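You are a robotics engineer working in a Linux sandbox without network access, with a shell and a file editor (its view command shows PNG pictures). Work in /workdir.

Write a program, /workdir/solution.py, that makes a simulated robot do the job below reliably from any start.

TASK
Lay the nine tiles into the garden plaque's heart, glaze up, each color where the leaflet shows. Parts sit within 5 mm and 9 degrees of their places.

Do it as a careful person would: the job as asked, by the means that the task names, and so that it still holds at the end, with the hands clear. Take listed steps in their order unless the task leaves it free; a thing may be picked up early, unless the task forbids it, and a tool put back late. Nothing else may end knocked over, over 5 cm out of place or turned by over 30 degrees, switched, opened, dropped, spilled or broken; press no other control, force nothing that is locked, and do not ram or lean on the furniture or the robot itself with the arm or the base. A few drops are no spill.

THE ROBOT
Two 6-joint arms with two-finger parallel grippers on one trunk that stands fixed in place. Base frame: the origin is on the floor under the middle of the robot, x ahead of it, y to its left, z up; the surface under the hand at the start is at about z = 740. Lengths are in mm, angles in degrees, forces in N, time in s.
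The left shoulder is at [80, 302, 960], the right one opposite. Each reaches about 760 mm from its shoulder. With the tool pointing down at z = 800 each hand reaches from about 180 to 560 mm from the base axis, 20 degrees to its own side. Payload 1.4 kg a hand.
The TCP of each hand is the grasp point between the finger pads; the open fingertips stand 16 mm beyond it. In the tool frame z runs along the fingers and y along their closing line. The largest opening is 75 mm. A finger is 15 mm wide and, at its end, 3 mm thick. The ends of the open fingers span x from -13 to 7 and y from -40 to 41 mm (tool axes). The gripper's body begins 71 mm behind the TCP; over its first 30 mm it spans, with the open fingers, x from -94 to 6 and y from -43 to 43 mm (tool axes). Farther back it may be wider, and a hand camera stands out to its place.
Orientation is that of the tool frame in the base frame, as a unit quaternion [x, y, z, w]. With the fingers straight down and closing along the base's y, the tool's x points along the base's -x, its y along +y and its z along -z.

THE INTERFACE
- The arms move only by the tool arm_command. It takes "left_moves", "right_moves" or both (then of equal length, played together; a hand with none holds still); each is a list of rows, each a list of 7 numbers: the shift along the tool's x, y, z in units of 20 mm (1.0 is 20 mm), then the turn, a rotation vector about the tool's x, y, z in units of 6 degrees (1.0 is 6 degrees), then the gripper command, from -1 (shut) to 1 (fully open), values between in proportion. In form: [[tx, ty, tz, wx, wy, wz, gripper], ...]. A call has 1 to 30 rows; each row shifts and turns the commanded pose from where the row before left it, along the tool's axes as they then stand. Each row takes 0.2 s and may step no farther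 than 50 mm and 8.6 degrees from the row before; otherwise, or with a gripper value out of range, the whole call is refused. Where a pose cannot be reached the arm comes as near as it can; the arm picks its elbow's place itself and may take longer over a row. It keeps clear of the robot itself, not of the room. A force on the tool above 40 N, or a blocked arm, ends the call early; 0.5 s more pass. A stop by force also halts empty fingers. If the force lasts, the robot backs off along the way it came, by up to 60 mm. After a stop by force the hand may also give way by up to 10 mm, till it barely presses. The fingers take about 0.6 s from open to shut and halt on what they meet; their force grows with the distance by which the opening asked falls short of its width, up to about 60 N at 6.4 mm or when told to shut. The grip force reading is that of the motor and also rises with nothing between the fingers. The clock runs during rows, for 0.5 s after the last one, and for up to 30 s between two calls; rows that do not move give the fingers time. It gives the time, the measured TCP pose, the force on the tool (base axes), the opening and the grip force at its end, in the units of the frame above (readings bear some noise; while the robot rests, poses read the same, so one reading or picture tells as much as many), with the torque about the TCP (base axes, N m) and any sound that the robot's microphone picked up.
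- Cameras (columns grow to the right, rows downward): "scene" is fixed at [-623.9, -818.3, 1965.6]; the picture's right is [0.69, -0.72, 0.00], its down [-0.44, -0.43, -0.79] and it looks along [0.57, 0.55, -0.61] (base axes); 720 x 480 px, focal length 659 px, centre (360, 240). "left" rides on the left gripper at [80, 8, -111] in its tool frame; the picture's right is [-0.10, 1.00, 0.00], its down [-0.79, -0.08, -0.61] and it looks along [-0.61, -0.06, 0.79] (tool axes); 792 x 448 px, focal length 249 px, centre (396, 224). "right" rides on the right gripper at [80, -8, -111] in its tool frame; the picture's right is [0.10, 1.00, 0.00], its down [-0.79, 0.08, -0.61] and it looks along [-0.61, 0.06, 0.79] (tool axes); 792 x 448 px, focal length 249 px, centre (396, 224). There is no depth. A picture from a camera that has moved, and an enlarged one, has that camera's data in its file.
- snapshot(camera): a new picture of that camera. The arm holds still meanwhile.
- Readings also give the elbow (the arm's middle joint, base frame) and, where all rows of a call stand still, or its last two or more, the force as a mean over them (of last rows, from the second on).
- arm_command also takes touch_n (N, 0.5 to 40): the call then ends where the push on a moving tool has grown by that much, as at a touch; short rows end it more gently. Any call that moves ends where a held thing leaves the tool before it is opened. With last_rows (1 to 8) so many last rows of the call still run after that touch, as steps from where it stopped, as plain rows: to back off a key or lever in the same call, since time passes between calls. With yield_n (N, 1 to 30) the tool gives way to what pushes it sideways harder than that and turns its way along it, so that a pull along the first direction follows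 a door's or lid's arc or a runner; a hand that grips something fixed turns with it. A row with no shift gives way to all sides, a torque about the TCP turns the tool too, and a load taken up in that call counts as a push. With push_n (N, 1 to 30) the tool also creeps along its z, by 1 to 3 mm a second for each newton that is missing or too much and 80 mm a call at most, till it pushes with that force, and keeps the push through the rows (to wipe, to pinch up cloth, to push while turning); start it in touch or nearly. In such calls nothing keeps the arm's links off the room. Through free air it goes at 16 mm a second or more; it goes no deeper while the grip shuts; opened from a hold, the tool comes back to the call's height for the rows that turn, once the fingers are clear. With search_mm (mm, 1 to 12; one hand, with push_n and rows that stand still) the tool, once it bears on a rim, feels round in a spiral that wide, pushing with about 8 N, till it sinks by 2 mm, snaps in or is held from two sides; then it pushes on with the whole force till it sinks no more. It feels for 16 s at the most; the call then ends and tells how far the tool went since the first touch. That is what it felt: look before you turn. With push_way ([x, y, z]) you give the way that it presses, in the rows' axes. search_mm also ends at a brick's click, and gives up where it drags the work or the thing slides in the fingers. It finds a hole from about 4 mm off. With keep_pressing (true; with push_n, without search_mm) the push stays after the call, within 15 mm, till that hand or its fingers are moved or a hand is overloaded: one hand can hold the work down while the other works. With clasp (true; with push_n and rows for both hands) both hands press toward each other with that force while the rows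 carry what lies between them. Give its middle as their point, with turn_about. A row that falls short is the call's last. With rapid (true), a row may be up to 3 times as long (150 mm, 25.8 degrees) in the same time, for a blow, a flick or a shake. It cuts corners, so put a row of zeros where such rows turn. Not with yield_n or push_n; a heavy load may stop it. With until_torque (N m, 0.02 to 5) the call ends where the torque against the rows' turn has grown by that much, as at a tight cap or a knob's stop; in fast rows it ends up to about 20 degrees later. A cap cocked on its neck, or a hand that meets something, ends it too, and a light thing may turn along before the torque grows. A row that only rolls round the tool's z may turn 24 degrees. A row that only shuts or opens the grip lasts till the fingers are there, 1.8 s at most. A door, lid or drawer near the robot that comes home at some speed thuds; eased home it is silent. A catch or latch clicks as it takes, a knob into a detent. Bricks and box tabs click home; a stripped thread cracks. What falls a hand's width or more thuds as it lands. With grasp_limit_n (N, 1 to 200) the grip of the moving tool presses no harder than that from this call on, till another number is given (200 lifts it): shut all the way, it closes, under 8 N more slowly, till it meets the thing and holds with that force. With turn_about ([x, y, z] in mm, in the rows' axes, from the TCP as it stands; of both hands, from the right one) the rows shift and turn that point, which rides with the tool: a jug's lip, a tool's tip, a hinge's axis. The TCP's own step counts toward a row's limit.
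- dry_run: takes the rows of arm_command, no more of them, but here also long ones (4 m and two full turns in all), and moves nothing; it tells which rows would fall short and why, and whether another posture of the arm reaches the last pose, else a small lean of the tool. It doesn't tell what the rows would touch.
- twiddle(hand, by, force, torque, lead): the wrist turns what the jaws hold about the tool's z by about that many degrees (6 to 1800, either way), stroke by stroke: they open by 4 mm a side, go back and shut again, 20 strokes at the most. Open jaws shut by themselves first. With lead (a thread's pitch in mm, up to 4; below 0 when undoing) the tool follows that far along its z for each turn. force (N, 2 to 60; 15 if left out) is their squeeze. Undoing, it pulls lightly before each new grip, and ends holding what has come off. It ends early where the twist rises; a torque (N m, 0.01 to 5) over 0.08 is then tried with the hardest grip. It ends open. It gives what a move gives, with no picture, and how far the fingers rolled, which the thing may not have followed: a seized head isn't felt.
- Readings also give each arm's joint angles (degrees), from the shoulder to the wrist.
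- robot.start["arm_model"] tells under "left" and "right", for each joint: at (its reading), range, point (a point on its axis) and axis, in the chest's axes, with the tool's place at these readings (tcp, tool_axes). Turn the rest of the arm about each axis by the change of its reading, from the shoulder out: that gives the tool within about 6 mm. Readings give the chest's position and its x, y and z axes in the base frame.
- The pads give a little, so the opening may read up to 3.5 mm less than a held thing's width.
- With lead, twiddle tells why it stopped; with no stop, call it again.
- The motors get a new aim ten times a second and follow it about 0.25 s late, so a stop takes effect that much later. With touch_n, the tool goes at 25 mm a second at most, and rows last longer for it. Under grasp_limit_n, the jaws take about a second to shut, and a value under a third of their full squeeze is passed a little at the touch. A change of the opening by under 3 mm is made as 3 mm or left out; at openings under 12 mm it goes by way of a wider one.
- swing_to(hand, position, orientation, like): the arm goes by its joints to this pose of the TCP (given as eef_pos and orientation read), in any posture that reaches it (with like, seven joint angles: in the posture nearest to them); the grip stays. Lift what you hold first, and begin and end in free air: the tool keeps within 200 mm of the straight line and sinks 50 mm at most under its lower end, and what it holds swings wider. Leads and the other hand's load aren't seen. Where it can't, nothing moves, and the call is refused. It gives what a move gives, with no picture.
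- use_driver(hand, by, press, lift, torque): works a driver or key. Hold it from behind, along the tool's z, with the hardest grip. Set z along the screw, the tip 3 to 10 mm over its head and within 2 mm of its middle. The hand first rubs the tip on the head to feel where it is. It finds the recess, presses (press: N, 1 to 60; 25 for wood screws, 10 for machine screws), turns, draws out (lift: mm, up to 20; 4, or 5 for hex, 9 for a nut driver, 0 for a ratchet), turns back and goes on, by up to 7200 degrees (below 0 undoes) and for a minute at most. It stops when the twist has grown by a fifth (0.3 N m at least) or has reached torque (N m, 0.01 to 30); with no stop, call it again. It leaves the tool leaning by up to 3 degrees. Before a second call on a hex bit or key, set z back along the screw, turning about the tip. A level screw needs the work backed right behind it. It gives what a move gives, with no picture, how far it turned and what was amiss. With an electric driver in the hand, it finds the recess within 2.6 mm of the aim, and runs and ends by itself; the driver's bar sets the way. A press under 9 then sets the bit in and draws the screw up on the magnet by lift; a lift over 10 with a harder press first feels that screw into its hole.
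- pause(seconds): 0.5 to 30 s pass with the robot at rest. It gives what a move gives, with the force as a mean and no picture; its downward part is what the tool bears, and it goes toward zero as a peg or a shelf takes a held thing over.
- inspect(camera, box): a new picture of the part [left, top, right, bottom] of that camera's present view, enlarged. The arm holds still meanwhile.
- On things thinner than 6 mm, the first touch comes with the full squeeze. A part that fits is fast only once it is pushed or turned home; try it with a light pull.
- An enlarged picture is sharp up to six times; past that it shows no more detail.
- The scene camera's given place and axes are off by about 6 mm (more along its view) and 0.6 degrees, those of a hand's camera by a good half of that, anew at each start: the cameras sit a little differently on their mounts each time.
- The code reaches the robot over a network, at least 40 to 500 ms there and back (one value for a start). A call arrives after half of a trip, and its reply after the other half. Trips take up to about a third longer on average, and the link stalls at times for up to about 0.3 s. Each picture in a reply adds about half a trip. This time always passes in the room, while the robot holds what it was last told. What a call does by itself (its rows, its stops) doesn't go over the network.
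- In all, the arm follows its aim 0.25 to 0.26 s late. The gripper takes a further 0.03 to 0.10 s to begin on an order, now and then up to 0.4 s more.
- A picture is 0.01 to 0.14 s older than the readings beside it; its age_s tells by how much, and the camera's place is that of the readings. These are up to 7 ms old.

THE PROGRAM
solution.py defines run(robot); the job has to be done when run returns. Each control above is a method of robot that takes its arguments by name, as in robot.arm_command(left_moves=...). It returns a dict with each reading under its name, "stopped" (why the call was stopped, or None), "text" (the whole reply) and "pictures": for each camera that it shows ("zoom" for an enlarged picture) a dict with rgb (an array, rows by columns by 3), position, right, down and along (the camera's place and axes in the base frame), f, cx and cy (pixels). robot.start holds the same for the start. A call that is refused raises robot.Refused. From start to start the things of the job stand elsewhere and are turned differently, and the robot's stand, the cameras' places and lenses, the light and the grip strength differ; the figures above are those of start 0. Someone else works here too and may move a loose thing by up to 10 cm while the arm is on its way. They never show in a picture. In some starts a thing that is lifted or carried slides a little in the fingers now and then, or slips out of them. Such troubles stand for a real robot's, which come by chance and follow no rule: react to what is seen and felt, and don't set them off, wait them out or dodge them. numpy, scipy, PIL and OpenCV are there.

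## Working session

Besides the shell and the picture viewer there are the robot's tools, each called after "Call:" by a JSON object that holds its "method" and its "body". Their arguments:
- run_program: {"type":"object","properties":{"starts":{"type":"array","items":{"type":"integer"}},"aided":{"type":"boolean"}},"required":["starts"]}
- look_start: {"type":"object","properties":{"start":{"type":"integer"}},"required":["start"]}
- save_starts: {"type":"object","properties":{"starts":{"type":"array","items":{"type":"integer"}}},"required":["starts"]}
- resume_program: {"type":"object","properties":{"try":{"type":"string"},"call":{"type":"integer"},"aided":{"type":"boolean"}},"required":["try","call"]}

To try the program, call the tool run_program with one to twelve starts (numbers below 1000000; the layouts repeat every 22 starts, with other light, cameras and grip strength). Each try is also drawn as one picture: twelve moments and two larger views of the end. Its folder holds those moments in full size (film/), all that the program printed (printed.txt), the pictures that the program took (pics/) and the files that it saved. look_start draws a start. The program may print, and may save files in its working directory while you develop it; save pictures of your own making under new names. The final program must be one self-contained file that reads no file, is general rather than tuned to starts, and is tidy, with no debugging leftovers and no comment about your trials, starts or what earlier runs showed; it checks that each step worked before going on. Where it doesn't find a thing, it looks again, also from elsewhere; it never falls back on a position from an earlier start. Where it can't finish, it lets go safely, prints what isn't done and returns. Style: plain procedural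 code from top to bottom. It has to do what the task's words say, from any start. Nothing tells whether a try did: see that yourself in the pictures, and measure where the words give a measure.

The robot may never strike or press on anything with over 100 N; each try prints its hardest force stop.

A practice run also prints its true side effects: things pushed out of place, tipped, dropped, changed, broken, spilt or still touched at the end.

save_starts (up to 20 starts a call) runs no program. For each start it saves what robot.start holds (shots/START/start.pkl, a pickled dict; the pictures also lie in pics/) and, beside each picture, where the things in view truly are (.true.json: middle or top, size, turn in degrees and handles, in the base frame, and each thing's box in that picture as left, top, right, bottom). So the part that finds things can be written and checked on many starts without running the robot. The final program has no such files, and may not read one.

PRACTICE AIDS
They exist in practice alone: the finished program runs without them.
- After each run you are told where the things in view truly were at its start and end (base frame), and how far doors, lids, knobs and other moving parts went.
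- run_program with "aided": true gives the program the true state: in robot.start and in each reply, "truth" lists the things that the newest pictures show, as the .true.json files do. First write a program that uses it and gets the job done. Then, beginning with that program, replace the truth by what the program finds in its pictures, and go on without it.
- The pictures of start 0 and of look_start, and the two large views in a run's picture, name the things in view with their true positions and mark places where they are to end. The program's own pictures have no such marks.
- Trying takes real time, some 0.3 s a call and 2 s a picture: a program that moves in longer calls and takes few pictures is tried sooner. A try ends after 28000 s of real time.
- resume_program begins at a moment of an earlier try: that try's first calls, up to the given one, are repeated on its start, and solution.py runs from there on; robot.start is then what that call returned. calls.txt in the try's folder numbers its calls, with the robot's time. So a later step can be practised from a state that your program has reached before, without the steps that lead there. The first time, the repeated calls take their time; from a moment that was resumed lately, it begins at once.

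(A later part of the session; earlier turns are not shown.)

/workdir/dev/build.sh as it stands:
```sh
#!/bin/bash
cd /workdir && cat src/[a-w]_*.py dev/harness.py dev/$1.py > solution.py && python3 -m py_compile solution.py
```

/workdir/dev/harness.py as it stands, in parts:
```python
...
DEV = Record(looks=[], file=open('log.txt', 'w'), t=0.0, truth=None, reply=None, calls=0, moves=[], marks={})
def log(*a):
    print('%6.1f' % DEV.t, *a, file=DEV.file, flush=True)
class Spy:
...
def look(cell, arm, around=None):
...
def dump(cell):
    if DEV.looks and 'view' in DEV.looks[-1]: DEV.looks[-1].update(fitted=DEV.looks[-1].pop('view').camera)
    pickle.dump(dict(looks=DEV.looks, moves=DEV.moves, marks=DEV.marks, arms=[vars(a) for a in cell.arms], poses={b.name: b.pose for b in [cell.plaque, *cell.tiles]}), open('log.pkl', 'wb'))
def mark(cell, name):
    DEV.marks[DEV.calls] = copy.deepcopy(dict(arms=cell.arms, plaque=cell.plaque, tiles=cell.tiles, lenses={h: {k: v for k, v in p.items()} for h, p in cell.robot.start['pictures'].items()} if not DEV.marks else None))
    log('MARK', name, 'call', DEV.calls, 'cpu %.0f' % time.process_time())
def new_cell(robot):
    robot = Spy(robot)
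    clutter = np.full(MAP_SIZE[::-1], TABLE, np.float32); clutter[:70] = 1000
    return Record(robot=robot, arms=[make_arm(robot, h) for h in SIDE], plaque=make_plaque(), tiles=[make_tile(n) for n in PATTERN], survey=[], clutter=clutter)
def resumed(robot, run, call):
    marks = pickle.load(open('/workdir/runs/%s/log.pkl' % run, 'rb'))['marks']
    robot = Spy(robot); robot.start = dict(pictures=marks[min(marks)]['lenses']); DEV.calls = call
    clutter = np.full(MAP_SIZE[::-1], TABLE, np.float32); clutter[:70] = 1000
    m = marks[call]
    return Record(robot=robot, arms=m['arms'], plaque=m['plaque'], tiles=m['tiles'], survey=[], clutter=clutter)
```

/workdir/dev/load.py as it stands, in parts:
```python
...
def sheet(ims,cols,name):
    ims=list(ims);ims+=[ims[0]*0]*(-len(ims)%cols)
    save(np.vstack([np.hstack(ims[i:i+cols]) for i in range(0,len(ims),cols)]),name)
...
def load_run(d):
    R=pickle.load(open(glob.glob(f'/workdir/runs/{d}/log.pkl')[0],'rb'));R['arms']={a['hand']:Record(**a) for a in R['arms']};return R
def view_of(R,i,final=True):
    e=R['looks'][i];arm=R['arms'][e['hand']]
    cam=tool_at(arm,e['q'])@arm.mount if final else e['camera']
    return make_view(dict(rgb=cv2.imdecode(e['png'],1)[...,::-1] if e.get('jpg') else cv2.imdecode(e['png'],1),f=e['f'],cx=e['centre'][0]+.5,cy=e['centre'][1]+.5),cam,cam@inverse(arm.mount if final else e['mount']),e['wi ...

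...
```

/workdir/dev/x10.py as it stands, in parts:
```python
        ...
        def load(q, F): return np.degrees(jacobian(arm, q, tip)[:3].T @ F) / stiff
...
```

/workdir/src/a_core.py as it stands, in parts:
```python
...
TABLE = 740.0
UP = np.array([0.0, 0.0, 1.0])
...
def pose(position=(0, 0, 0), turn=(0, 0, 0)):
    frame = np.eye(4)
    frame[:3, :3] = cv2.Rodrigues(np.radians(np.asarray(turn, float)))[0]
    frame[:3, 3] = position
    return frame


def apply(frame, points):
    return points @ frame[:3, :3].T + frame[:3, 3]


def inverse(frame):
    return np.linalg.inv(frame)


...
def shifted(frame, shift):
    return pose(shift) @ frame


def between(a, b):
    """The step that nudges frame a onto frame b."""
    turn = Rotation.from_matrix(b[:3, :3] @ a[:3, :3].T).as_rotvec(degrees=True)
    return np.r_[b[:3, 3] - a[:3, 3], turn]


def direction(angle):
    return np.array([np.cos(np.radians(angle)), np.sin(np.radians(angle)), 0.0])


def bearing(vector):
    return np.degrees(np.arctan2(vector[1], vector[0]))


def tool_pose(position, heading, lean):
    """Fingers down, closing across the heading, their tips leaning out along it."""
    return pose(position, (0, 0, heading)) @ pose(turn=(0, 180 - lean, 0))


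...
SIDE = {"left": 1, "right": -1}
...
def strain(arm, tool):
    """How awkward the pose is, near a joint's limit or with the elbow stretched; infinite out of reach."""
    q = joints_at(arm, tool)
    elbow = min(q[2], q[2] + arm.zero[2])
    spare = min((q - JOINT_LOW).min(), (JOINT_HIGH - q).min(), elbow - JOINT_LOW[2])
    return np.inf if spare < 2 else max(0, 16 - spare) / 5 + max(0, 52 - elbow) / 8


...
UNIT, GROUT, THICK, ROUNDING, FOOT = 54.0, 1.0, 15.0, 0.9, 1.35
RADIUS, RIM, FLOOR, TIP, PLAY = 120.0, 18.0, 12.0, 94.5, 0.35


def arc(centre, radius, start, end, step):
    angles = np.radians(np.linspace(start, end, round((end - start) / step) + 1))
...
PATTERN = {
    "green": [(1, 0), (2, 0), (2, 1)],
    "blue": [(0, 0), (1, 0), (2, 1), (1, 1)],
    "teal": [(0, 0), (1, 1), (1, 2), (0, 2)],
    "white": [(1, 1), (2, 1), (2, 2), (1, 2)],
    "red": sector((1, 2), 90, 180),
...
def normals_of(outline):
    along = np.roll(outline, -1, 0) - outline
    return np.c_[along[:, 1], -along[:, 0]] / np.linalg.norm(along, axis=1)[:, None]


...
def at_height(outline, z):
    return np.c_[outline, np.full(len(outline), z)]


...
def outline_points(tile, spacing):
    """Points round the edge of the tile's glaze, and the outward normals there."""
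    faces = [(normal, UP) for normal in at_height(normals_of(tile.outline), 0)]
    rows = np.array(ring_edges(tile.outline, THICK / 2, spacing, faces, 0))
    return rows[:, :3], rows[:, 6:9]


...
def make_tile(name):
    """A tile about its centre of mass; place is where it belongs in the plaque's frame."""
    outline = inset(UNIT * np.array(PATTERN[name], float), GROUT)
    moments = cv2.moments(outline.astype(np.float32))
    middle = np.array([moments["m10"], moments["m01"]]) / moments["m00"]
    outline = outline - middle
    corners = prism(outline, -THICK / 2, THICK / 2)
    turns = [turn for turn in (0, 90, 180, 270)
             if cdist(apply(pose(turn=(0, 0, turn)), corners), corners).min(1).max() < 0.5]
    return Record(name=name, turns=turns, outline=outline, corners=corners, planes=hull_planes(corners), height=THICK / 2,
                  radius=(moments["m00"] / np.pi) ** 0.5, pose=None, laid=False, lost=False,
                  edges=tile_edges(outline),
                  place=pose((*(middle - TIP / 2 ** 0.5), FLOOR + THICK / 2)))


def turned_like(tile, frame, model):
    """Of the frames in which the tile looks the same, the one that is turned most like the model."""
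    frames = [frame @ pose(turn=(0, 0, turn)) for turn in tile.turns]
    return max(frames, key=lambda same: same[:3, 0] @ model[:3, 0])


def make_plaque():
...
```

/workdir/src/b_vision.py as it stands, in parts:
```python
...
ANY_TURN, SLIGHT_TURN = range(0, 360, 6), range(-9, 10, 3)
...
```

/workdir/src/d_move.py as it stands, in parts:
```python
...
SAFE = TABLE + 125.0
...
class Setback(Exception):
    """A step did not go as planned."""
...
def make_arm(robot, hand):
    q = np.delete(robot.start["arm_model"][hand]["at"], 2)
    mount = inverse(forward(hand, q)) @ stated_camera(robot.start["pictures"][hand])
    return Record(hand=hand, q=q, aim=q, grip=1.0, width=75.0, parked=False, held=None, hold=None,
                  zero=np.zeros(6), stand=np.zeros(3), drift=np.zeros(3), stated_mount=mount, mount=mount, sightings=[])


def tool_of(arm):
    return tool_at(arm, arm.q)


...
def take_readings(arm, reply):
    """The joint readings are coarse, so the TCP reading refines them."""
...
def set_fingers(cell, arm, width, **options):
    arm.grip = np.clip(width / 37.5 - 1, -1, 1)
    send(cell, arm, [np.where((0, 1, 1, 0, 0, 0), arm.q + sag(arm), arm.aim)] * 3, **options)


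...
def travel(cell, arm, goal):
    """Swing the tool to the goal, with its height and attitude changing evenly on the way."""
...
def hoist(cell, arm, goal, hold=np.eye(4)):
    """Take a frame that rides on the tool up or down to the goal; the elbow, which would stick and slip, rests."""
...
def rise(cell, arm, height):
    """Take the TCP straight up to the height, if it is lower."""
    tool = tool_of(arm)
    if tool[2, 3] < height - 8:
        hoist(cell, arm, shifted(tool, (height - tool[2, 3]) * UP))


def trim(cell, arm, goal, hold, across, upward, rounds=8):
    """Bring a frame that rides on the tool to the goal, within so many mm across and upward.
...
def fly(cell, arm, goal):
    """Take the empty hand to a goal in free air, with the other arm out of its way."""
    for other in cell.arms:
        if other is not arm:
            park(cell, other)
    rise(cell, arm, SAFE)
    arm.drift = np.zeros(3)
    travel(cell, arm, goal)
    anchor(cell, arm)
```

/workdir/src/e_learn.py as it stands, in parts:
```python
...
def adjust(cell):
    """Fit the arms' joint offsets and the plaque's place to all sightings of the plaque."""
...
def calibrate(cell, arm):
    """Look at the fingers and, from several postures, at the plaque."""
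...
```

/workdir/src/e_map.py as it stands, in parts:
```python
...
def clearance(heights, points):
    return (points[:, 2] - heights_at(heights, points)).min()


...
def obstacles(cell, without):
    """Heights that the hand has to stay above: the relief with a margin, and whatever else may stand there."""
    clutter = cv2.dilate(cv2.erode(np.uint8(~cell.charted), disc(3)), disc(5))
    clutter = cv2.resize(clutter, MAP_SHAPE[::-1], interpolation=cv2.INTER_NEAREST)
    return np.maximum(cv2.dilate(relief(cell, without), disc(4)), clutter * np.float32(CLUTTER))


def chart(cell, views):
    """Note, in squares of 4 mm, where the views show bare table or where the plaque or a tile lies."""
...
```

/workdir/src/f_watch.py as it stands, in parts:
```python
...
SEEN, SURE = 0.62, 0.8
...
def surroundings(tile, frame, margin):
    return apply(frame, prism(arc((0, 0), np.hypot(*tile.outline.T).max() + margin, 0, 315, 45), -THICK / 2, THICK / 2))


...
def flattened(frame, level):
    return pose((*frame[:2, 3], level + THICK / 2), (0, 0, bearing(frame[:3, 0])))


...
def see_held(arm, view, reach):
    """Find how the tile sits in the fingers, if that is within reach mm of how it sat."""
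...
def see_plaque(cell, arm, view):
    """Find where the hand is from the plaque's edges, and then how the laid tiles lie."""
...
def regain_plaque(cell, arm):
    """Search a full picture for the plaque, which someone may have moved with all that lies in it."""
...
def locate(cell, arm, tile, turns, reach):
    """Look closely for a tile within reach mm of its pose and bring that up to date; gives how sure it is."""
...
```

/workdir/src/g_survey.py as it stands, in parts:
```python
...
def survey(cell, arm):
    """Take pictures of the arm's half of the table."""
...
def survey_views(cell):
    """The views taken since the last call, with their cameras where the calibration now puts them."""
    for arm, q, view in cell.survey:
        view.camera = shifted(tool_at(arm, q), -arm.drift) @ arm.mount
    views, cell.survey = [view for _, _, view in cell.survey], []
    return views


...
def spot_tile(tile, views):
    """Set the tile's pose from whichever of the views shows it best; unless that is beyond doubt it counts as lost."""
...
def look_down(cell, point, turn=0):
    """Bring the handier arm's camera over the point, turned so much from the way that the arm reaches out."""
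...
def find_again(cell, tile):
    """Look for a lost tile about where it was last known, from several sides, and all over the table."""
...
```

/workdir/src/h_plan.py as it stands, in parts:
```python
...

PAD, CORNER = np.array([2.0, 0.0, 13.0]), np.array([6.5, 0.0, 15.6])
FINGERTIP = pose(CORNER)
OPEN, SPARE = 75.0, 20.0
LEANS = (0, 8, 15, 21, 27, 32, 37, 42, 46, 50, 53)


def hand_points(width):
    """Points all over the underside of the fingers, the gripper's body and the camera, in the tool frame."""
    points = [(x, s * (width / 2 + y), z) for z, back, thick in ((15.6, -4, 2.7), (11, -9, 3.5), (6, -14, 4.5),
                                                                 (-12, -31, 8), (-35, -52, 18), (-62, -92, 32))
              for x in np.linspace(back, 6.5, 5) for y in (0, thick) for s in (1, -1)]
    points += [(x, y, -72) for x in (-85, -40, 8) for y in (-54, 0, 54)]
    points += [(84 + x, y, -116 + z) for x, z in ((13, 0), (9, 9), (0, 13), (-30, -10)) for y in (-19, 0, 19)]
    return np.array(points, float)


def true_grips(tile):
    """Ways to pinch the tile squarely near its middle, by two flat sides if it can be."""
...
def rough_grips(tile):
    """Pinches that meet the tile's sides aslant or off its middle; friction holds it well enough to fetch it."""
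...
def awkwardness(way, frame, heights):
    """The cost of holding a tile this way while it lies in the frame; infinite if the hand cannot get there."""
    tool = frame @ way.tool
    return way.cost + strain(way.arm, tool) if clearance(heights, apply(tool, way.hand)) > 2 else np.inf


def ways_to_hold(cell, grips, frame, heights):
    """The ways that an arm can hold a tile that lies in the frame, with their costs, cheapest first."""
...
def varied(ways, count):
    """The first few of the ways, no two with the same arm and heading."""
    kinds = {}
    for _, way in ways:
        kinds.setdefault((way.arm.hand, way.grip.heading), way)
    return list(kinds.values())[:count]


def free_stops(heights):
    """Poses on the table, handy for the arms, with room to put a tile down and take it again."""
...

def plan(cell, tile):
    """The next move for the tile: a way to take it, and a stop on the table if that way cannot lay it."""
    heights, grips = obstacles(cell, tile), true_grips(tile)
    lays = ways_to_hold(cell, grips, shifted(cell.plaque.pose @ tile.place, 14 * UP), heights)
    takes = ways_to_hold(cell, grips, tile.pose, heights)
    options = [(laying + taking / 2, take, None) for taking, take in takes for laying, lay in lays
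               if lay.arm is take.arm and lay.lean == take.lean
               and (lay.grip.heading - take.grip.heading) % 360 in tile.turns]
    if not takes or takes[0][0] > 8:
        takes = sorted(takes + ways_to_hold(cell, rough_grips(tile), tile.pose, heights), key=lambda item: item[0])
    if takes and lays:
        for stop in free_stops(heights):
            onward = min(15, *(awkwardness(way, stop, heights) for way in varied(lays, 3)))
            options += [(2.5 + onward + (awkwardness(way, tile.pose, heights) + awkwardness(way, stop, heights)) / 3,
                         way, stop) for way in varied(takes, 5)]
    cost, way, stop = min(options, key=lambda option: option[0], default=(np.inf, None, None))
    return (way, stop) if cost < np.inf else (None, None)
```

```bash
cd /workdir && python3 - <<'EOF'
p='src/h_plan.py'; s=open(p).read()
s=s.replace('''PAD, CORNER = np.array([2.0, 0.0, 13.0]), np.array([6.5, 0.0, 15.6])
FINGERTIP = pose(CORNER)
''','')
a=s.index('def plan(cell, tile)')
s=s[:a]+'''def plan_move(cell, tile):
    """The next move for the tile: a way to take it, and a stop on the table if that way cannot lay it."""
    heights, grips = obstacles(cell, tile), true_grips(tile)
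    lays = ways_to_hold(cell, grips, shifted(place_of(cell, tile), (RELEASE + 4) * UP), heights)
    takes = ways_to_hold(cell, grips, tile.pose, heights)
    options = [(laying + taking / 2, take, None) for taking, take in takes for laying, lay in lays
               if lay.arm is take.arm and lay.lean == take.lean
               and (lay.grip.heading - take.grip.heading) % 360 in tile.turns]
    if not takes or takes[0][0] > 8:
        takes = sorted(takes + ways_to_hold(cell, rough_grips(tile), tile.pose, heights), key=lambda item: item[0])
    if takes and lays:
        for stop in free_stops(heights):
            onward = min(15, *(awkwardness(way, stop, heights) for way in varied(lays, 3)))
            options += [(2.5 + onward + (awkwardness(way, tile.pose, heights) + awkwardness(way, stop, heights)) / 3,
                         way, stop) for way in varied(takes, 5)]
    cost, way, stop = min(options, key=lambda option: option[0], default=(np.inf, None, None))
    return (way, stop) if cost < np.inf else (None, None)


def gap(a, b):
    """How far two convex outlines are apart; below zero, how deep they overlap."""
    return max(((q[None] - p[:, None]) * normals_of(p)[:, None]).sum(2).min(1).max() for p, q in ((a, b), (b, a)))


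def seats(cell, tile):
    """Two frames near the tile's place: one well clear of the laid tiles, and one where it falls in best."""
    back, heart = inverse(cell.plaque.pose), np.float32(cell.plaque.outline)
    laid = [apply(back @ other.pose, at_height(other.outline, 0))[:, :2]
            for other in cell.tiles if other.laid and other is not tile]
    outline = tile.outline + tile.place[:2, 3]

    def from_tiles(shift):
        return min([9] + [gap(outline + shift, other) for other in laid])

    def from_wall(shift):
        return min(cv2.pointPolygonTest(heart, point, True) for point in (outline + shift).tolist())

    def coming_down(shift):
        return max(0, 4.5 - from_tiles(shift)) ** 2 + 0.03 * shift @ shift

    def falling_in(shift):
        return max(0, 2.2 - from_wall(shift)) ** 2 + 0.2 * max(0, 1.2 - from_tiles(shift)) ** 2 + 0.03 * shift @ shift

    start = dict(initial_simplex=[(0, 0), (1, 0), (0, 1)], xatol=0.05)
    shifts = [minimize(cost, np.zeros(2), method="Nelder-Mead", options=start).x for cost in (coming_down, falling_in)]
    log('  entry', shifts[0], 'seat', shifts[1], 'wall %.1f tiles %.1f' % (from_wall(shifts[1]), from_tiles(shifts[1])))
    return [cell.plaque.pose @ shifted(tile.place, np.r_[shift, 0]) for shift in shifts]


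def pushes(tile, target):
    """Pushes square to the tile's sides that take it toward the target, with the share of the way that each leaves."""
    weights, spread = np.array([1, 1, 0.55]), 0.9 * tile.radius
    miss = between(turned_like(tile, tile.pose, target), target)[[0, 1, 5]] * weights
    points, normals = outline_points(tile, 7)
    for point, normal in zip(apply(tile.pose, points), normals @ tile.pose[:3, :3].T):
        along = direction(bearing(-normal))
        lever = np.cross(UP, point - tile.pose[:3, 3])[:2] / spread
        force = np.linalg.solve(np.eye(2) + np.outer(lever, lever), along[:2])
        motion = np.r_[force, np.degrees(lever @ force / spread)] * weights
        length = np.clip(miss @ motion / (motion @ motion), 0, 20)
        left = np.linalg.norm(miss - length * motion) / np.linalg.norm(miss)
        if left < 0.87:
            yield left, point, along, length


def plan_push(cell, tile, target):
    """The best push toward the target that the side of the shut fingers has room for, or None."""
    heights, hand, options = obstacles(cell, tile), hand_points(0), []
    for left, point, along, length in pushes(tile, target):
        for slant in (-120, -105, -90, -75, -60, 60, 75, 90, 105, 120):
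            for lean in LEANS[:-2]:
                attitude = tool_pose((0, 0, 0), bearing(along) + slant, lean) @ inverse(FINGERTIP)
                points = apply(attitude, hand)
                low = points[points[:, 2] < 6.5] * (1, 1, 0)
                touch = shifted(attitude, point - 9 * UP - low.mean(0) - ((low - low.mean(0)) @ along).max() * along)
                ends = [shifted(touch, way * along) for way in (-6, length)]
                lack = max(0, 3.5 - min(clearance(heights, apply(end, hand)) for end in ends))
                start, end = (shifted(end, lack * UP) for end in ends)
                for arm in cell.arms if lack < 4.6 else ():
                    cost = 8 * left + lack / 3 + abs(abs(slant) - 90) / 30 + (lean / 40) ** 2
                    options.append(Record(cost=cost + strain(arm, start) / 2 + strain(arm, end) / 2,
                                          arm=arm, start=start @ FINGERTIP, end=end @ FINGERTIP))
    return min((push for push in options if push.cost < np.inf), key=lambda push: push.cost, default=None)
'''
s=s.replace('''OPEN, SPARE = 75.0, 20.0
''','''OPEN, SPARE = 75.0, 20.0
RELEASE = RIM + 4.0 - FLOOR
''')
s=s.replace('''def hand_points(width):''','''def place_of(cell, tile):
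    return cell.plaque.pose @ tile.place


def hand_points(width):''')
open(p,'w').write(s)
p='src/a_core.py'; s=open(p).read()
s=s.replace('''RADIUS, RIM, FLOOR, TIP, PLAY = 120.0, 18.0, 12.0, 94.5, 0.35
''','''RADIUS, RIM, FLOOR, TIP, PLAY = 120.0, 18.0, 12.0, 94.5, 0.35
PAD, CORNER = np.array([2.0, 0.0, 13.0]), np.array([6.5, 0.0, 15.6])
FINGERTIP = pose(CORNER)
''')
s=s.replace("laid=False, lost=False,","laid=False, lost=True, nudges=0,")
open(p,'w').write(s)
p='src/d_move.py'; s=open(p).read()
s=s.replace('''    arm.drift = np.zeros(3)
    travel(cell, arm, goal)''','''    arm.drift, arm.grip = np.zeros(3), 1.0
    travel(cell, arm, goal)''')
open(p,'w').write(s)
EOF
cat > src/i_work.py <<'EOF'


# ---------------------------------------------------------------- handling the tiles

SQUEEZE = 25.0
HOVER = 30.0
CARRY = 52.0
EMPTY = 12.0


def come_down(cell, arm, goal, hold):
    """Line up a frame that rides on the tool above the goal and lower it there."""
    trim(cell, arm, goal, hold, 1.5, np.inf)
    hoist(cell, arm, goal, hold)
    log('  down', between(tool_of(arm) @ hold, goal), 'lead', arm.aim - arm.q)


def confirm(cell, arm, tile, reach):
    """Make sure that the tile still lies within reach mm of its pose."""
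    known = tile.pose
    tile.lost = locate(cell, arm, tile, SLIGHT_TURN, 1.6 * reach) < SEEN
    if tile.lost or np.abs(between(known, tile.pose)).max() > reach:
        raise Setback(f"the {tile.name} tile is not where it was seen")


def reach_down(cell, arm, tile, tip, opening):
    """Bring the fingertips, so far open, to a frame given in the tile's own, watching the tile on the way."""
    tool = tile.pose @ tip @ inverse(FINGERTIP)
    fly(cell, arm, shifted(tool, (SAFE - tool[2, 3]) * UP))
    confirm(cell, arm, tile, 15)
    arm.grip = opening / 37.5 - 1
    travel(cell, arm, shifted(tile.pose @ tip @ inverse(FINGERTIP), HOVER * UP))
    confirm(cell, arm, tile, 8)
    come_down(cell, arm, tile.pose @ tip, FINGERTIP)
    if tool[2, 2] < -np.cos(np.radians(44)):
        confirm(cell, arm, tile, 6)
    trim(cell, arm, tile.pose @ tip, FINGERTIP, 1.5, 1.2)
    miss = between(tool_of(arm) @ FINGERTIP, tile.pose @ tip)
    log('  at rest', miss, 'lead', arm.aim - arm.q)
    if np.abs(miss[:3]).max() > 2.5:
        raise Setback(f"the fingers did not come to rest at the {tile.name} tile")


def let_go(cell, arm):
    """Open the fingers a little and draw them straight up."""
    set_fingers(cell, arm, arm.width + 14)
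    arm.held = None
    rise(cell, arm, SAFE)


def lift(cell, arm):
    bottom = apply(tool_of(arm) @ arm.hold, arm.held.corners)[:, 2].min()
    rise(cell, arm, tool_of(arm)[2, 3] + TABLE + CARRY - bottom)
    if arm.width < EMPTY:
        raise Setback(f"the {arm.held.name} tile slipped out of the fingers")


def take(cell, tile, way):
    """Pinch the tile by the top of its sides and lift it."""
    arm, grip = way.arm, way.grip
    reach_down(cell, arm, tile, way.tool @ FINGERTIP, grip.opening)
    set_fingers(cell, arm, 0, grasp_limit_n=SQUEEZE)
    log('  closed', arm.width, round(grip.width, 1), DEV.reply[arm.hand + '_grasp_force'], between(tool_of(arm) @ FINGERTIP, tile.pose @ way.tool @ FINGERTIP))
    if not (EMPTY if grip.rough else grip.width - 5) < arm.width < grip.width + 3 + 5 * grip.rough:
        tile.lost = True
        let_go(cell, arm)
        raise Setback(f"the fingers did not close on the {tile.name} tile")
    arm.held, arm.hold, tile.laid, tile.nudges = tile, inverse(tool_of(arm)) @ tile.pose, False, 0
    arm.hold[1, 3] -= apply(arm.hold, grip.point)[1]
    lift(cell, arm)


def release(cell, arm, frame, turns):
    """Let go of the tile, which should come to lie in the frame, and see how it does lie."""
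    tile = arm.held
    tile.pose, tile.lost = frame, True
    let_go(cell, arm)
    tile.lost = locate(cell, arm, tile, turns, 15) < SEEN


def set_down(cell, arm, stop):
    """Put the held tile down on the table."""
    arm.drift = np.zeros(3)
    travel(cell, arm, shifted(stop, CARRY * UP) @ inverse(arm.hold))
    hoist(cell, arm, shifted(stop, -3 * UP), arm.hold)
    log('  set down', between(tool_of(arm) @ arm.hold, stop))
    release(cell, arm, flattened(tool_of(arm) @ arm.hold, TABLE), ANY_TURN)


def as_held(arm, turn=0):
    """The way that the arm holds its tile, taken as turned so much, and as the fingers are once it is let go."""
    return Record(arm=arm, tool=inverse(arm.hold @ pose(turn=(0, 0, turn))), hand=hand_points(arm.width + 10), cost=0)


def hover_over_place(cell, arm):
    """Carry the held tile over its place, level, and see how it and the plaque lie."""
    tile = arm.held
    for _ in range(4):
        place, heights = place_of(cell, tile), obstacles(cell, tile)
        cost, turn = min((awkwardness(as_held(arm, turn), shifted(place, (RELEASE + 8) * UP), heights), turn)
                         for turn in tile.turns)
        if cost == np.inf:
            break
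        above, arm.hold = shifted(place, (RELEASE + HOVER + 5) * UP), arm.hold @ pose(turn=(0, 0, turn))
        travel(cell, arm, above @ inverse(arm.hold))
        view = look(cell, arm, surroundings(tile, shifted(above, -20 * UP), 60))
        see_held(arm, view, 6)
        if not see_plaque(cell, arm, view):
            regain_plaque(cell, arm)
        elif np.abs(between(tile.pose, above)[3:]).max() < 3:
            return
    raise Setback(f"the {tile.name} tile does not come level over its place")


def lower_into_place(cell, arm):
    """Lower the held tile beside its neighbours and move it over its place; tells whether it came to rest there."""
    tile, way = arm.held, as_held(arm)
    entry, seat = seats(cell, tile)
    height = max(RELEASE, 2.5 - clearance(obstacles(cell, tile), apply(seat @ way.tool, way.hand)))
    entry, seat = shifted(entry, height * UP), shifted(seat, height * UP)
    come_down(cell, arm, entry, arm.hold)
    trim(cell, arm, entry, arm.hold, 2.5, 1.5)
    for _ in range(7):
        view = look(cell, arm, surroundings(tile, tool_of(arm) @ arm.hold, 45))
        see_held(arm, view, 3)
        if not see_plaque(cell, arm, view):
            break
        miss = between(tile.pose, seat)
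        log('  miss', miss, 'lead', arm.aim - arm.q, 'height %.1f' % height)
        if np.hypot(*miss[3:5]) > 5.5:
            break
        if np.hypot(*miss[:2]) < 0.9 and abs(miss[5]) < 1.2 and miss[2] > -3.5:
            return True
        if miss[2] < -3:
            trim(cell, arm, entry, arm.hold, 1.5, 1.5)
        trim(cell, arm, seat, arm.hold, 0.7, 1.5)
    return False


def lay(cell, arm):
    """Lay the held tile in its place."""
    tile, arm.drift = arm.held, np.zeros(3)
    for _ in range(2):
        hover_over_place(cell, arm)
        if lower_into_place(cell, arm):
            release(cell, arm, flattened(tile.pose, TABLE + FLOOR), SLIGHT_TURN)
            return
        lift(cell, arm)
    raise Setback(f"the {tile.name} tile did not come to rest over its place")


def nudge(cell, tile, push):
    """Push the tile a little way with the side of the shut fingers."""
    arm, stroke = push.arm, (push.end - push.start)[:3, 3]
    tile.nudges += 1
    reach_down(cell, arm, tile, inverse(tile.pose) @ push.start, 0)
    start = tool_of(arm) @ FINGERTIP
    for share in np.linspace(0, 1, int(np.linalg.norm(stroke) / 5) + 2)[1:]:
        trim(cell, arm, shifted(push.start, share * stroke), FINGERTIP, 0.6 if share == 1 else 2, 2, rounds=5)
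        log('  pushed', between(tool_of(arm) @ FINGERTIP, shifted(push.start, share * stroke))[:3], 'lead', arm.aim - arm.q)
    trim(cell, arm, shifted(push.end, -4 * direction(bearing(stroke))), FINGERTIP, 2, np.inf, rounds=3)
    tile.lost = True
    rise(cell, arm, SAFE)
    tile.lost = locate(cell, arm, tile, range(-30, 31, 5), 15) < SEEN


def clear_hand(cell, arm):
    """After a setback, put down what the hand still holds, and raise it."""
    take_readings(arm, cell.robot.pause(seconds=0.6))
    for _ in range(3):
        with suppress(Setback):
            if arm.held and arm.width > EMPTY:
                lift(cell, arm)
                way, heights = as_held(arm), obstacles(cell, arm.held)
                stops = [stop for stop in free_stops(heights) if awkwardness(way, shifted(stop, 9 * UP), heights) < np.inf]
                here = flattened(tool_of(arm) @ arm.hold, TABLE + FLOOR + THICK)
                set_down(cell, arm, min(stops, key=lambda stop: strain(arm, stop @ way.tool)
                                        + np.linalg.norm(between(here, stop)) / 100, default=here))
    if arm.held:
        arm.held.pose, arm.held.lost = flattened(tool_of(arm) @ arm.hold, TABLE), True
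        let_go(cell, arm)
    rise(cell, arm, SAFE)
EOF
cat > src/j_main.py <<'EOF'


# ---------------------------------------------------------------- the job

def get_bearings(cell):
    """Calibrate both arms on the plaque, find the tiles and chart the table."""
    for _ in range(3):
        for arm in cell.arms:
            arm.sightings = []
        for arm in cell.arms:
            calibrate(cell, arm)
            survey(cell, arm)
        log('cal', [(len(arm.sightings), arm.zero, arm.stand) for arm in cell.arms], 'worst', adjust(cell), cell.plaque.pose[:3, 3], bearing(cell.plaque.pose[:3, 0]))
        if adjust(cell) < 12:
            views = survey_views(cell)
            for tile in cell.tiles:
                spot_tile(tile, views)
            chart(cell, views)
            return
        cell.survey.clear()
    raise Setback("the sightings of the plaque do not agree")


def misfit(cell, tile):
    """How far the tile is from its place, as a share of the 5 mm and 9 degrees that are allowed."""
    if tile.lost:
        return np.inf
    miss = between(turned_like(tile, tile.pose, cell.plaque.pose), place_of(cell, tile))
    return max((np.hypot(*miss[:2]) + abs(miss[5]) / 8) / 5, abs(miss[5]) / 9)


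def in_place(cell, tile):
    return tile.laid and misfit(cell, tile) < (0.7 if tile.nudges < 3 else 0.9)


def advance(cell, tile):
    """Take one step that brings the tile nearer to its place; tells whether there was one."""
    if tile.lost:
        find_again(cell, tile)
        return True
    near = misfit(cell, tile) < 3.5
    push = plan_push(cell, tile, seats(cell, tile)[1]) if near else None
    way, stop = (None, None) if push and tile.nudges < 3 else plan_move(cell, tile)
    log('PLAN', tile.name, way and (way.arm.hand, way.grip.heading, way.lean, 'rough' * way.grip.rough, 'direct' if stop is None else (stop[:2, 3], round(bearing(stop[:3, 0])))), push and ('push', push.arm.hand, round(push.cost, 1), (push.end - push.start)[:2, 3], 'z %.1f' % push.start[2, 3], 'lean %.0f' % np.degrees(np.arccos(-push.start[2, 2]))))
    if way:
        take(cell, tile, way)
        if stop is None:
            lay(cell, way.arm)
        else:
            set_down(cell, way.arm, stop)
    elif push:
        nudge(cell, tile, push)
    return bool(way or push)


def attempt(cell, step, *arguments):
    """Run a step; after a setback, clear the hands. Gives the step's result, or True if it is worth another try."""
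    try:
        return step(cell, *arguments)
    except (Setback, cell.robot.Refused) as setback:
        log('SETBACK', setback)
        for arm in sorted(cell.arms, key=lambda arm: arm.parked):
            with suppress(Setback, cell.robot.Refused):
                clear_hand(cell, arm)
        return True


def inspect_mosaic(cell):
    """Look the laid tiles over from above."""
    arm = look_down(cell, cell.plaque.pose[:3, 3])
    for tile in cell.tiles:
        if tile.laid:
            tile.lost = locate(cell, arm, tile, SLIGHT_TURN, 8) < SEEN


def lay_mosaic(cell):
    for _ in range(4):
        for tile in cell.tiles:
            if tile.lost:
                attempt(cell, find_again, tile)
        for tile in cell.tiles:
            for _ in range(10):
                if in_place(cell, tile) or not attempt(cell, advance, tile):
                    break
        attempt(cell, inspect_mosaic)
        if all(in_place(cell, tile) for tile in cell.tiles):
            return


def run(robot):
    cell = Record(robot=robot, arms=[make_arm(robot, hand) for hand in SIDE], plaque=make_plaque(), survey=[],
                  tiles=[make_tile(name) for name in PATTERN], charted=np.zeros(np.array(MAP_SHAPE) // 4, bool))
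    log('begin', begin(cell))
    try:
        get_bearings(cell)
        lay_mosaic(cell)
    except (Setback, robot.Refused) as setback:
        print(f"Stopped: {setback}.")
    for arm in sorted(cell.arms, key=lambda arm: arm.parked):
        attempt(cell, park, arm)
    missing = [tile.name for tile in cell.tiles if not (tile.laid and misfit(cell, tile) < 1)]
    print(f"Not done: these tiles are not in their places: {', '.join(missing)}." if missing
          else "All nine tiles lie in their places.")
EOF
python3 - <<'EOF'
p='/workdir/dev/harness.py'; s=open(p).read()
a=s.index('def mark(cell')
s=s[:a]+'''def mark(cell, name):
    DEV.marks[DEV.calls] = copy.deepcopy(dict(arms=cell.arms, plaque=cell.plaque, tiles=cell.tiles, charted=cell.charted, lenses={h: {k: v for k, v in p.items()} for h, p in cell.robot.start['pictures'].items()} if not DEV.marks else None))
    log('MARK', name, 'call', DEV.calls, 'cpu %.0f' % time.process_time())
def begin(cell):
    cell.robot = Spy(cell.robot); DEV.cell = cell
def resumed(robot, run, call):
    marks = pickle.load(open('/workdir/runs/%s/log.pkl' % run, 'rb'))['marks']
    robot = Spy(robot); robot.start = dict(pictures=marks[min(marks)]['lenses']); DEV.calls = call
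    m = marks[call]
    DEV.cell = Record(robot=robot, arms=m['arms'], plaque=m['plaque'], tiles=m['tiles'], survey=[], charted=m['charted'])
    return DEV.cell
_advance, _run = advance, run
def advance(cell, tile):
    mark(cell, tile.name)
    return _advance(cell, tile)
def run(robot):
    try:
        _run(robot)
    except Exception:
        log(traceback.format_exc()); print('EXC', traceback.format_exc()[-300:])
    log('END cpu %.0f' % time.process_time())
    dump(DEV.cell)
'''
open(p,'w').write(s)
EOF
echo "" > dev/x0.py; dev/build.sh x0 && cd dev && cat > t27.py <<'EOF'
exec(open('load.py').read())
ims=[]
for run in sys.argv[1:]:
    R=load_run(run)
    cell=Record(plaque=make_plaque(),tiles=[make_tile(n) for n in PATTERN],charted=np.zeros(np.array(MAP_SHAPE)//4,bool))
    for a in R['arms'].values(): a.drift=np.zeros(3)
    cell.plaque.pose=R['poses']['plaque']
    views=[view_of(R,i) for i in range(22) if R['looks'][i]['f']<300]
    t0=time.time()
    for t in cell.tiles: spot_tile(t,views)
    t1=time.time();chart(cell,views);t2=time.time();h=obstacles(cell,None);print(len(views),t1-t0,t2-t1,time.time()-t2)
    ims.append(cv2.resize(np.uint8(np.clip((h-740)*3.6,0,255)),None,fx=.4,fy=.4)[::-1,::-1,None].repeat(3,2))
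sheet(ims,2,'a')
EOF
python3 t27.py 017_start0 017_start1 017_start10 017_start3 | grep -v spotted
```

```text
20 12.257187128067017 0.6749839782714844 0.028783798217773438
20 10.483048677444458 0.6670544147491455 0.023859500885009766
20 12.181019067764282 0.6600379943847656 0.01973581314086914
20 13.325076580047607 0.6498713493347168 0.01685309410095215
```

View /workdir/tmp/a.png

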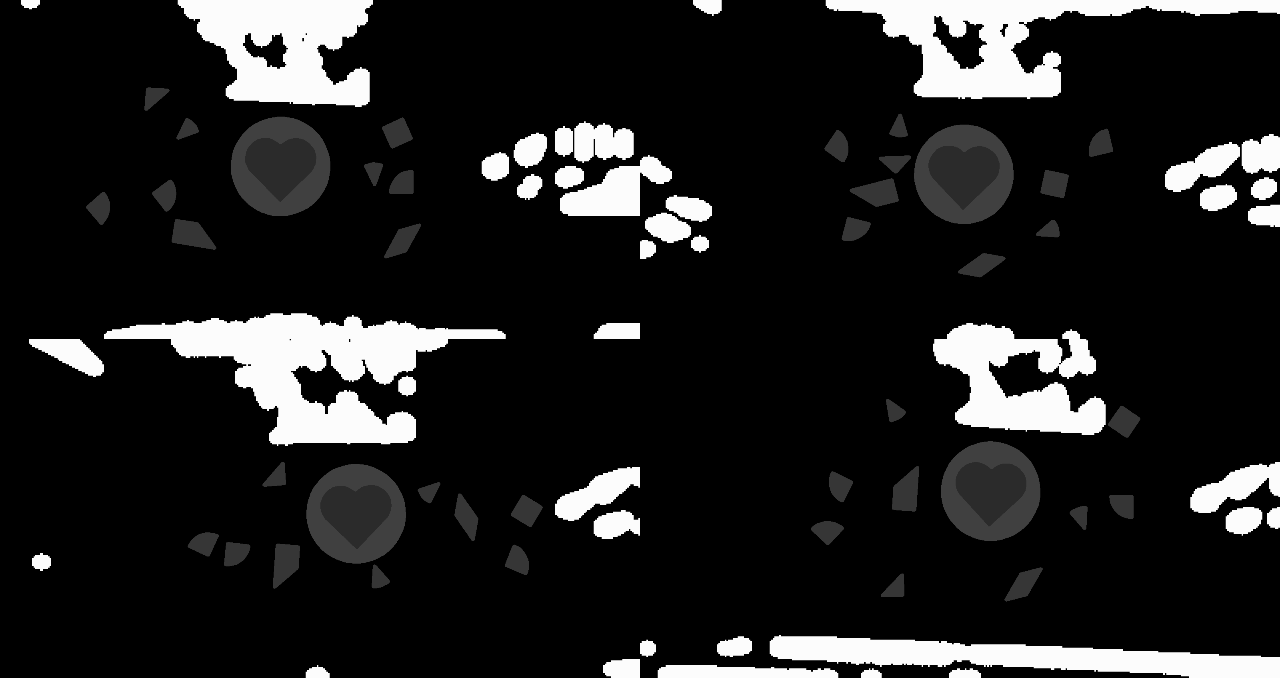

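Call:
{"method": "run_program", "body": {"starts": [0,1,3,10,12,19]}}

```text
start 0: the program ran to its end; ended at 8148 s after 4309 calls; force stops 0; side effects: none; picture: runs/021_start0/film.png
truly, at the start (base frame, mm): teal mosaic tile middle [350.0, 309.0, 747.0], turned -9.0 degrees; orange mosaic tile middle [445.0, 375.0, 747.0], turned -142.0 degrees; green mosaic tile middle [685.0, 405.0, 747.0], turned 87.0 degrees; yellow mosaic tile middle [604.0, 328.0, 747.0], turned -25.0 degrees; pink mosaic tile middle [412.0, 541.0, 747.0], turned -139.0 degrees; blue mosaic tile middle [339.0, -201.0, 747.0], turned -73.0 degrees; red mosaic tile middle [482.0, -195.0, 747.0], turned -89.0 degrees; purple mosaic tile middle [502.0, -126.0, 747.0], turned 70.0 degrees; white mosaic tile middle [602.0, -191.0, 747.0], turned -65.0 degrees; green candle jar middle [465.0, -515.0, 771.0], turned -90.0 degrees; purple candle jar middle [515.0, -430.0, 771.0], turned -90.0 degrees; blue candle jar middle [560.0, -515.0, 771.0], turned -90.0 degrees; garden plaque middle [515.0, 100.0, 749.0], turned -90.0 degrees; wick bar middle [575.0, -600.0, 748.0], turned 2.0 degrees; wick bar middle [580.0, -648.0, 748.0], turned -1.0 degrees
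truly, at the end (base frame, mm): teal mosaic tile middle [478.0, 122.0, 760.0], turned -45.0 degrees; orange mosaic tile middle [393.0, -70.0, 747.0], turned -44.0 degrees; green mosaic tile middle [291.0, 11.0, 747.0], turned 135.0 degrees; yellow mosaic tile middle [539.0, 31.0, 760.0], turned -44.0 degrees; pink mosaic tile middle [573.0, 140.0, 760.0], turned -45.0 degrees; blue mosaic tile middle [476.0, 83.0, 760.0], turned -44.0 degrees; red mosaic tile middle [535.0, 177.0, 760.0], turned -44.0 degrees; purple mosaic tile middle [526.0, 30.0, 760.0], turned -44.0 degrees; white mosaic tile middle [535.0, 101.0, 760.0], turned -47.0 degrees; green candle jar middle [465.0, -515.0, 771.0], turned -90.0 degrees; purple candle jar middle [515.0, -430.0, 771.0], turned -90.0 degrees; blue candle jar middle [560.0, -515.0, 771.0], turned -90.0 degrees; wick bar middle [575.0, -600.0, 748.0], turned 2.0 degrees; wick bar middle [580.0, -648.0, 748.0], turned -1.0 degrees; wick bar middle [575.0, -696.0, 748.0], turned 1.0 degrees; wick bar middle [580.0, -744.0, 748.0], turned -2.0 degrees
Not done: these tiles are not in their places: green, orange.

start 1: the program ran to its end; ended at 2188 s after 1262 calls; force stops 1, the hardest at 40 N; side effects: none; picture: runs/021_start1/film.png
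truly, at the start (base frame, mm): teal mosaic tile middle [458.0, 222.0, 747.0], turned -165.0 degrees; orange mosaic tile middle [585.0, 304.0, 747.0], turned -124.0 degrees; green mosaic tile middle [552.0, 171.0, 747.0], turned -132.0 degrees; yellow mosaic tile middle [634.0, 167.0, 747.0], turned -161.0 degrees; pink mosaic tile middle [369.0, 264.0, 747.0], turned 166.0 degrees; blue mosaic tile middle [287.0, -51.0, 747.0], turned 82.0 degrees; red mosaic tile middle [603.0, -331.0, 747.0], turned -76.0 degrees; purple mosaic tile middle [388.0, -213.0, 747.0], turned -3.0 degrees; white mosaic tile middle [495.0, -229.0, 747.0], turned -11.0 degrees; garden plaque middle [515.0, 0.0, 749.0], turned -90.0 degrees
truly, at the end (base frame, mm): teal mosaic tile middle [477.0, 18.0, 760.0], turned -43.0 degrees; orange mosaic tile middle [572.0, -39.0, 760.0], turned -45.0 degrees; green mosaic tile middle [498.0, -42.0, 760.0], turned -45.0 degrees; yellow mosaic tile middle [539.0, -72.0, 760.0], turned -45.0 degrees; pink mosaic tile middle [573.0, 38.0, 760.0], turned -46.0 degrees; blue mosaic tile middle [479.0, -22.0, 760.0], turned 133.0 degrees; red mosaic tile middle [534.0, 76.0, 760.0], turned -43.0 degrees; purple mosaic tile middle [528.0, -72.0, 760.0], turned -45.0 degrees; white mosaic tile middle [531.0, -1.0, 760.0], turned 45.0 degrees; green candle jar middle [465.0, -615.0, 771.0], turned -90.0 degrees; purple candle jar middle [515.0, -530.0, 771.0], turned -90.0 degrees; blue candle jar middle [560.0, -615.0, 771.0], turned -90.0 degrees; wick bar middle [575.0, -700.0, 748.0], turned 2.0 degrees; wick bar middle [580.0, -748.0, 748.0], turned -1.0 degrees; wick bar middle [575.0, -796.0, 748.0], turned 1.0 degrees
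Not done: these tiles are not in their places: red, purple.

start 3: the program ran to its end; ended at 3616 s after 1816 calls; force stops 3, the hardest at 40 N; side effects: none; picture: runs/021_start3/film.png
truly, at the start (base frame, mm): teal mosaic tile middle [562.0, 161.0, 747.0], turned 89.0 degrees; orange mosaic tile middle [560.0, 329.0, 747.0], turned 66.0 degrees; green mosaic tile middle [321.0, 184.0, 747.0], turned -86.0 degrees; yellow mosaic tile middle [752.0, 206.0, 747.0], turned -123.0 degrees; pink mosaic tile middle [455.0, 347.0, 747.0], turned -41.0 degrees; blue mosaic tile middle [337.0, -144.0, 747.0], turned 107.0 degrees; red mosaic tile middle [545.0, -374.0, 747.0], turned 2.0 degrees; purple mosaic tile middle [512.0, -268.0, 747.0], turned 89.0 degrees; white mosaic tile middle [760.0, -371.0, 747.0], turned 59.0 degrees; green candle jar middle [515.0, -665.0, 771.0], turned -90.0 degrees; purple candle jar middle [565.0, -580.0, 771.0], turned -90.0 degrees
truly, at the end (base frame, mm): teal mosaic tile middle [526.0, -31.0, 760.0], turned -45.0 degrees; orange mosaic tile middle [620.0, -87.0, 760.0], turned -40.0 degrees; green mosaic tile middle [547.0, -89.0, 760.0], turned -45.0 degrees; yellow mosaic tile middle [749.0, 210.0, 747.0], turned -121.0 degrees; pink mosaic tile middle [474.0, 123.0, 747.0], turned -43.0 degrees; blue mosaic tile middle [528.0, -71.0, 760.0], turned 135.0 degrees; red mosaic tile middle [584.0, 26.0, 760.0], turned -45.0 degrees; purple mosaic tile middle [579.0, -120.0, 760.0], turned -43.0 degrees; white mosaic tile middle [580.0, -50.0, 760.0], turned -135.0 degrees; purple candle jar middle [565.0, -580.0, 771.0], turned -90.0 degrees; green candle jar middle [515.0, -665.0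, 771.0], turned -90.0 degrees; blue candle jar middle [610.0, -665.0, 771.0], turned -90.0 degrees; wick bar middle [625.0, -750.0, 748.0], turned 2.0 degrees
Not done: these tiles are not in their places: pink, yellow.

start 10: the program ran to its end; ended at 5182 s after 2858 calls; force stops 0; side effects: none; picture: runs/021_start10/film.png
truly, at the start (base frame, mm): teal mosaic tile middle [390.0, 77.0, 747.0], turned -95.0 degrees; orange mosaic tile middle [421.0, 197.0, 747.0], turned 173.0 degrees; green mosaic tile middle [622.0, 102.0, 747.0], turned -87.0 degrees; yellow mosaic tile middle [352.0, -148.0, 747.0], turned -140.0 degrees; pink mosaic tile middle [457.0, 276.0, 747.0], turned -25.0 degrees; blue mosaic tile middle [503.0, -373.0, 747.0], turned -12.0 degrees; red mosaic tile middle [392.0, -505.0, 747.0], turned 157.0 degrees; purple mosaic tile middle [560.0, -288.0, 747.0], turned -163.0 degrees; white mosaic tile middle [516.0, -525.0, 747.0], turned -34.0 degrees; garden plaque middle [515.0, -100.0, 749.0], turned -90.0 degrees; purple candle jar middle [515.0, -630.0, 771.0], turned -90.0 degrees
truly, at the end (base frame, mm): teal mosaic tile middle [476.0, -81.0, 760.0], turned -45.0 degrees; orange mosaic tile middle [572.0, -137.0, 760.0], turned -44.0 degrees; green mosaic tile middle [493.0, -136.0, 760.0], turned -45.0 degrees; yellow mosaic tile middle [536.0, -170.0, 760.0], turned -46.0 degrees; pink mosaic tile middle [570.0, -63.0, 760.0], turned -49.0 degrees; blue mosaic tile middle [475.0, -118.0, 760.0], turned -45.0 degrees; red mosaic tile middle [535.0, -24.0, 760.0], turned -47.0 degrees; purple mosaic tile middle [523.0, -166.0, 760.0], turned -45.0 degrees; white mosaic tile middle [531.0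, -99.0, 760.0], turned 45.0 degrees; purple candle jar middle [515.0, -630.0, 771.0], turned -90.0 degrees; green candle jar middle [465.0, -715.0, 771.0], turned -90.0 degrees; blue candle jar middle [560.0, -715.0, 771.0], turned -90.0 degrees
Not done: these tiles are not in their places: red, purple, yellow.

start 12: the program ran to its end; ended at 3239 s after 1699 calls; force stops 0; side effects: none; picture: runs/021_start12/film.png
truly, at the start (base frame, mm): teal mosaic tile middle [373.0, 183.0, 747.0], turned -91.0 degrees; orange mosaic tile middle [415.0, 297.0, 747.0], turned 142.0 degrees; green mosaic tile middle [650.0, 214.0, 747.0], turned 179.0 degrees; yellow mosaic tile middle [363.0, 492.0, 747.0], turned -155.0 degrees; pink mosaic tile middle [514.0, 411.0, 747.0], turned 79.0 degrees; blue mosaic tile middle [318.0, -154.0, 747.0], turned -61.0 degrees; red mosaic tile middle [553.0, -344.0, 747.0], turned 126.0 degrees; purple mosaic tile middle [651.0, -246.0, 747.0], turned -137.0 degrees; white mosaic tile middle [558.0, -213.0, 747.0], turned -6.0 degrees; green candle jar middle [465.0, -615.0, 771.0], turned -90.0 degrees; purple candle jar middle [515.0, -530.0, 771.0], turned -90.0 degrees; garden plaque middle [515.0, 0.0, 749.0], turned -90.0 degrees; wick bar middle [575.0, -700.0, 748.0], turned 2.0 degrees
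truly, at the end (base frame, mm): teal mosaic tile middle [477.0, 21.0, 760.0], turned -45.0 degrees; orange mosaic tile middle [572.0, -36.0, 760.0], turned -42.0 degrees; green mosaic tile middle [494.0, -37.0, 760.0], turned -46.0 degrees; yellow mosaic tile middle [534.0, -72.0, 760.0], turned -46.0 degrees; pink mosaic tile middle [570.0, 37.0, 760.0], turned -47.0 degrees; blue mosaic tile middle [476.0, -18.0, 760.0], turned -46.0 degrees; red mosaic tile middle [533.0, 76.0, 760.0], turned -44.0 degrees; purple mosaic tile middle [524.0, -68.0, 760.0], turned -46.0 degrees; white mosaic tile middle [530.0, 0.0, 760.0], turned 45.0 degrees; green candle jar middle [465.0, -615.0, 771.0], turned -90.0 degrees; purple candle jar middle [515.0, -530.0, 771.0], turned -90.0 degrees; blue candle jar middle [560.0, -615.0, 771.0], turned -90.0 degrees; wick bar middle [575.0, -700.0, 748.0], turned 2.0 degrees; wick bar middle [580.0, -748.0, 748.0], turned -1.0 degrees
Not done: these tiles are not in their places: purple, yellow.

start 19: the program ran to its end; ended at 4458 s after 2265 calls; force stops 0; side effects: none; picture: runs/021_start19/film.png
truly, at the start (base frame, mm): teal mosaic tile middle [449.0, 183.0, 747.0], turned 113.0 degrees; orange mosaic tile middle [453.0, 278.0, 747.0], turned 92.0 degrees; green mosaic tile middle [598.0, 99.0, 747.0], turned 177.0 degrees; yellow mosaic tile middle [648.0, 206.0, 747.0], turned 176.0 degrees; pink mosaic tile middle [407.0, 392.0, 747.0], turned 148.0 degrees; blue mosaic tile middle [417.0, -292.0, 747.0], turned 173.0 degrees; red mosaic tile middle [580.0, -280.0, 747.0], turned 176.0 degrees; purple mosaic tile middle [540.0, -372.0, 747.0], turned 85.0 degrees; white mosaic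 tile middle [351.0, -454.0, 747.0], turned 58.0 degrees; garden plaque middle [515.0, -100.0, 749.0], turned -90.0 degrees
truly, at the end (base frame, mm): teal mosaic tile middle [477.0, -79.0, 760.0], turned -45.0 degrees; orange mosaic tile middle [570.0, -140.0, 760.0], turned -45.0 degrees; green mosaic tile middle [495.0, -138.0, 760.0], turned -46.0 degrees; yellow mosaic tile middle [540.0, -172.0, 760.0], turned -45.0 degrees; pink mosaic tile middle [397.0, 78.0, 747.0], turned -45.0 degrees; blue mosaic tile middle [477.0, -120.0, 760.0], turned 135.0 degrees; red mosaic tile middle [536.0, -25.0, 760.0], turned -45.0 degrees; purple mosaic tile middle [525.0, -170.0, 760.0], turned -46.0 degrees; white mosaic tile middle [532.0, -102.0, 760.0], turned -135.0 degrees; purple candle jar middle [515.0, -630.0, 771.0], turned -90.0 degrees; green candle jar middle [465.0, -715.0, 771.0], turned -90.0 degrees; blue candle jar middle [560.0, -715.0, 771.0], turned -90.0 degrees
Not done: these tiles are not in their places: green, blue, pink.
```

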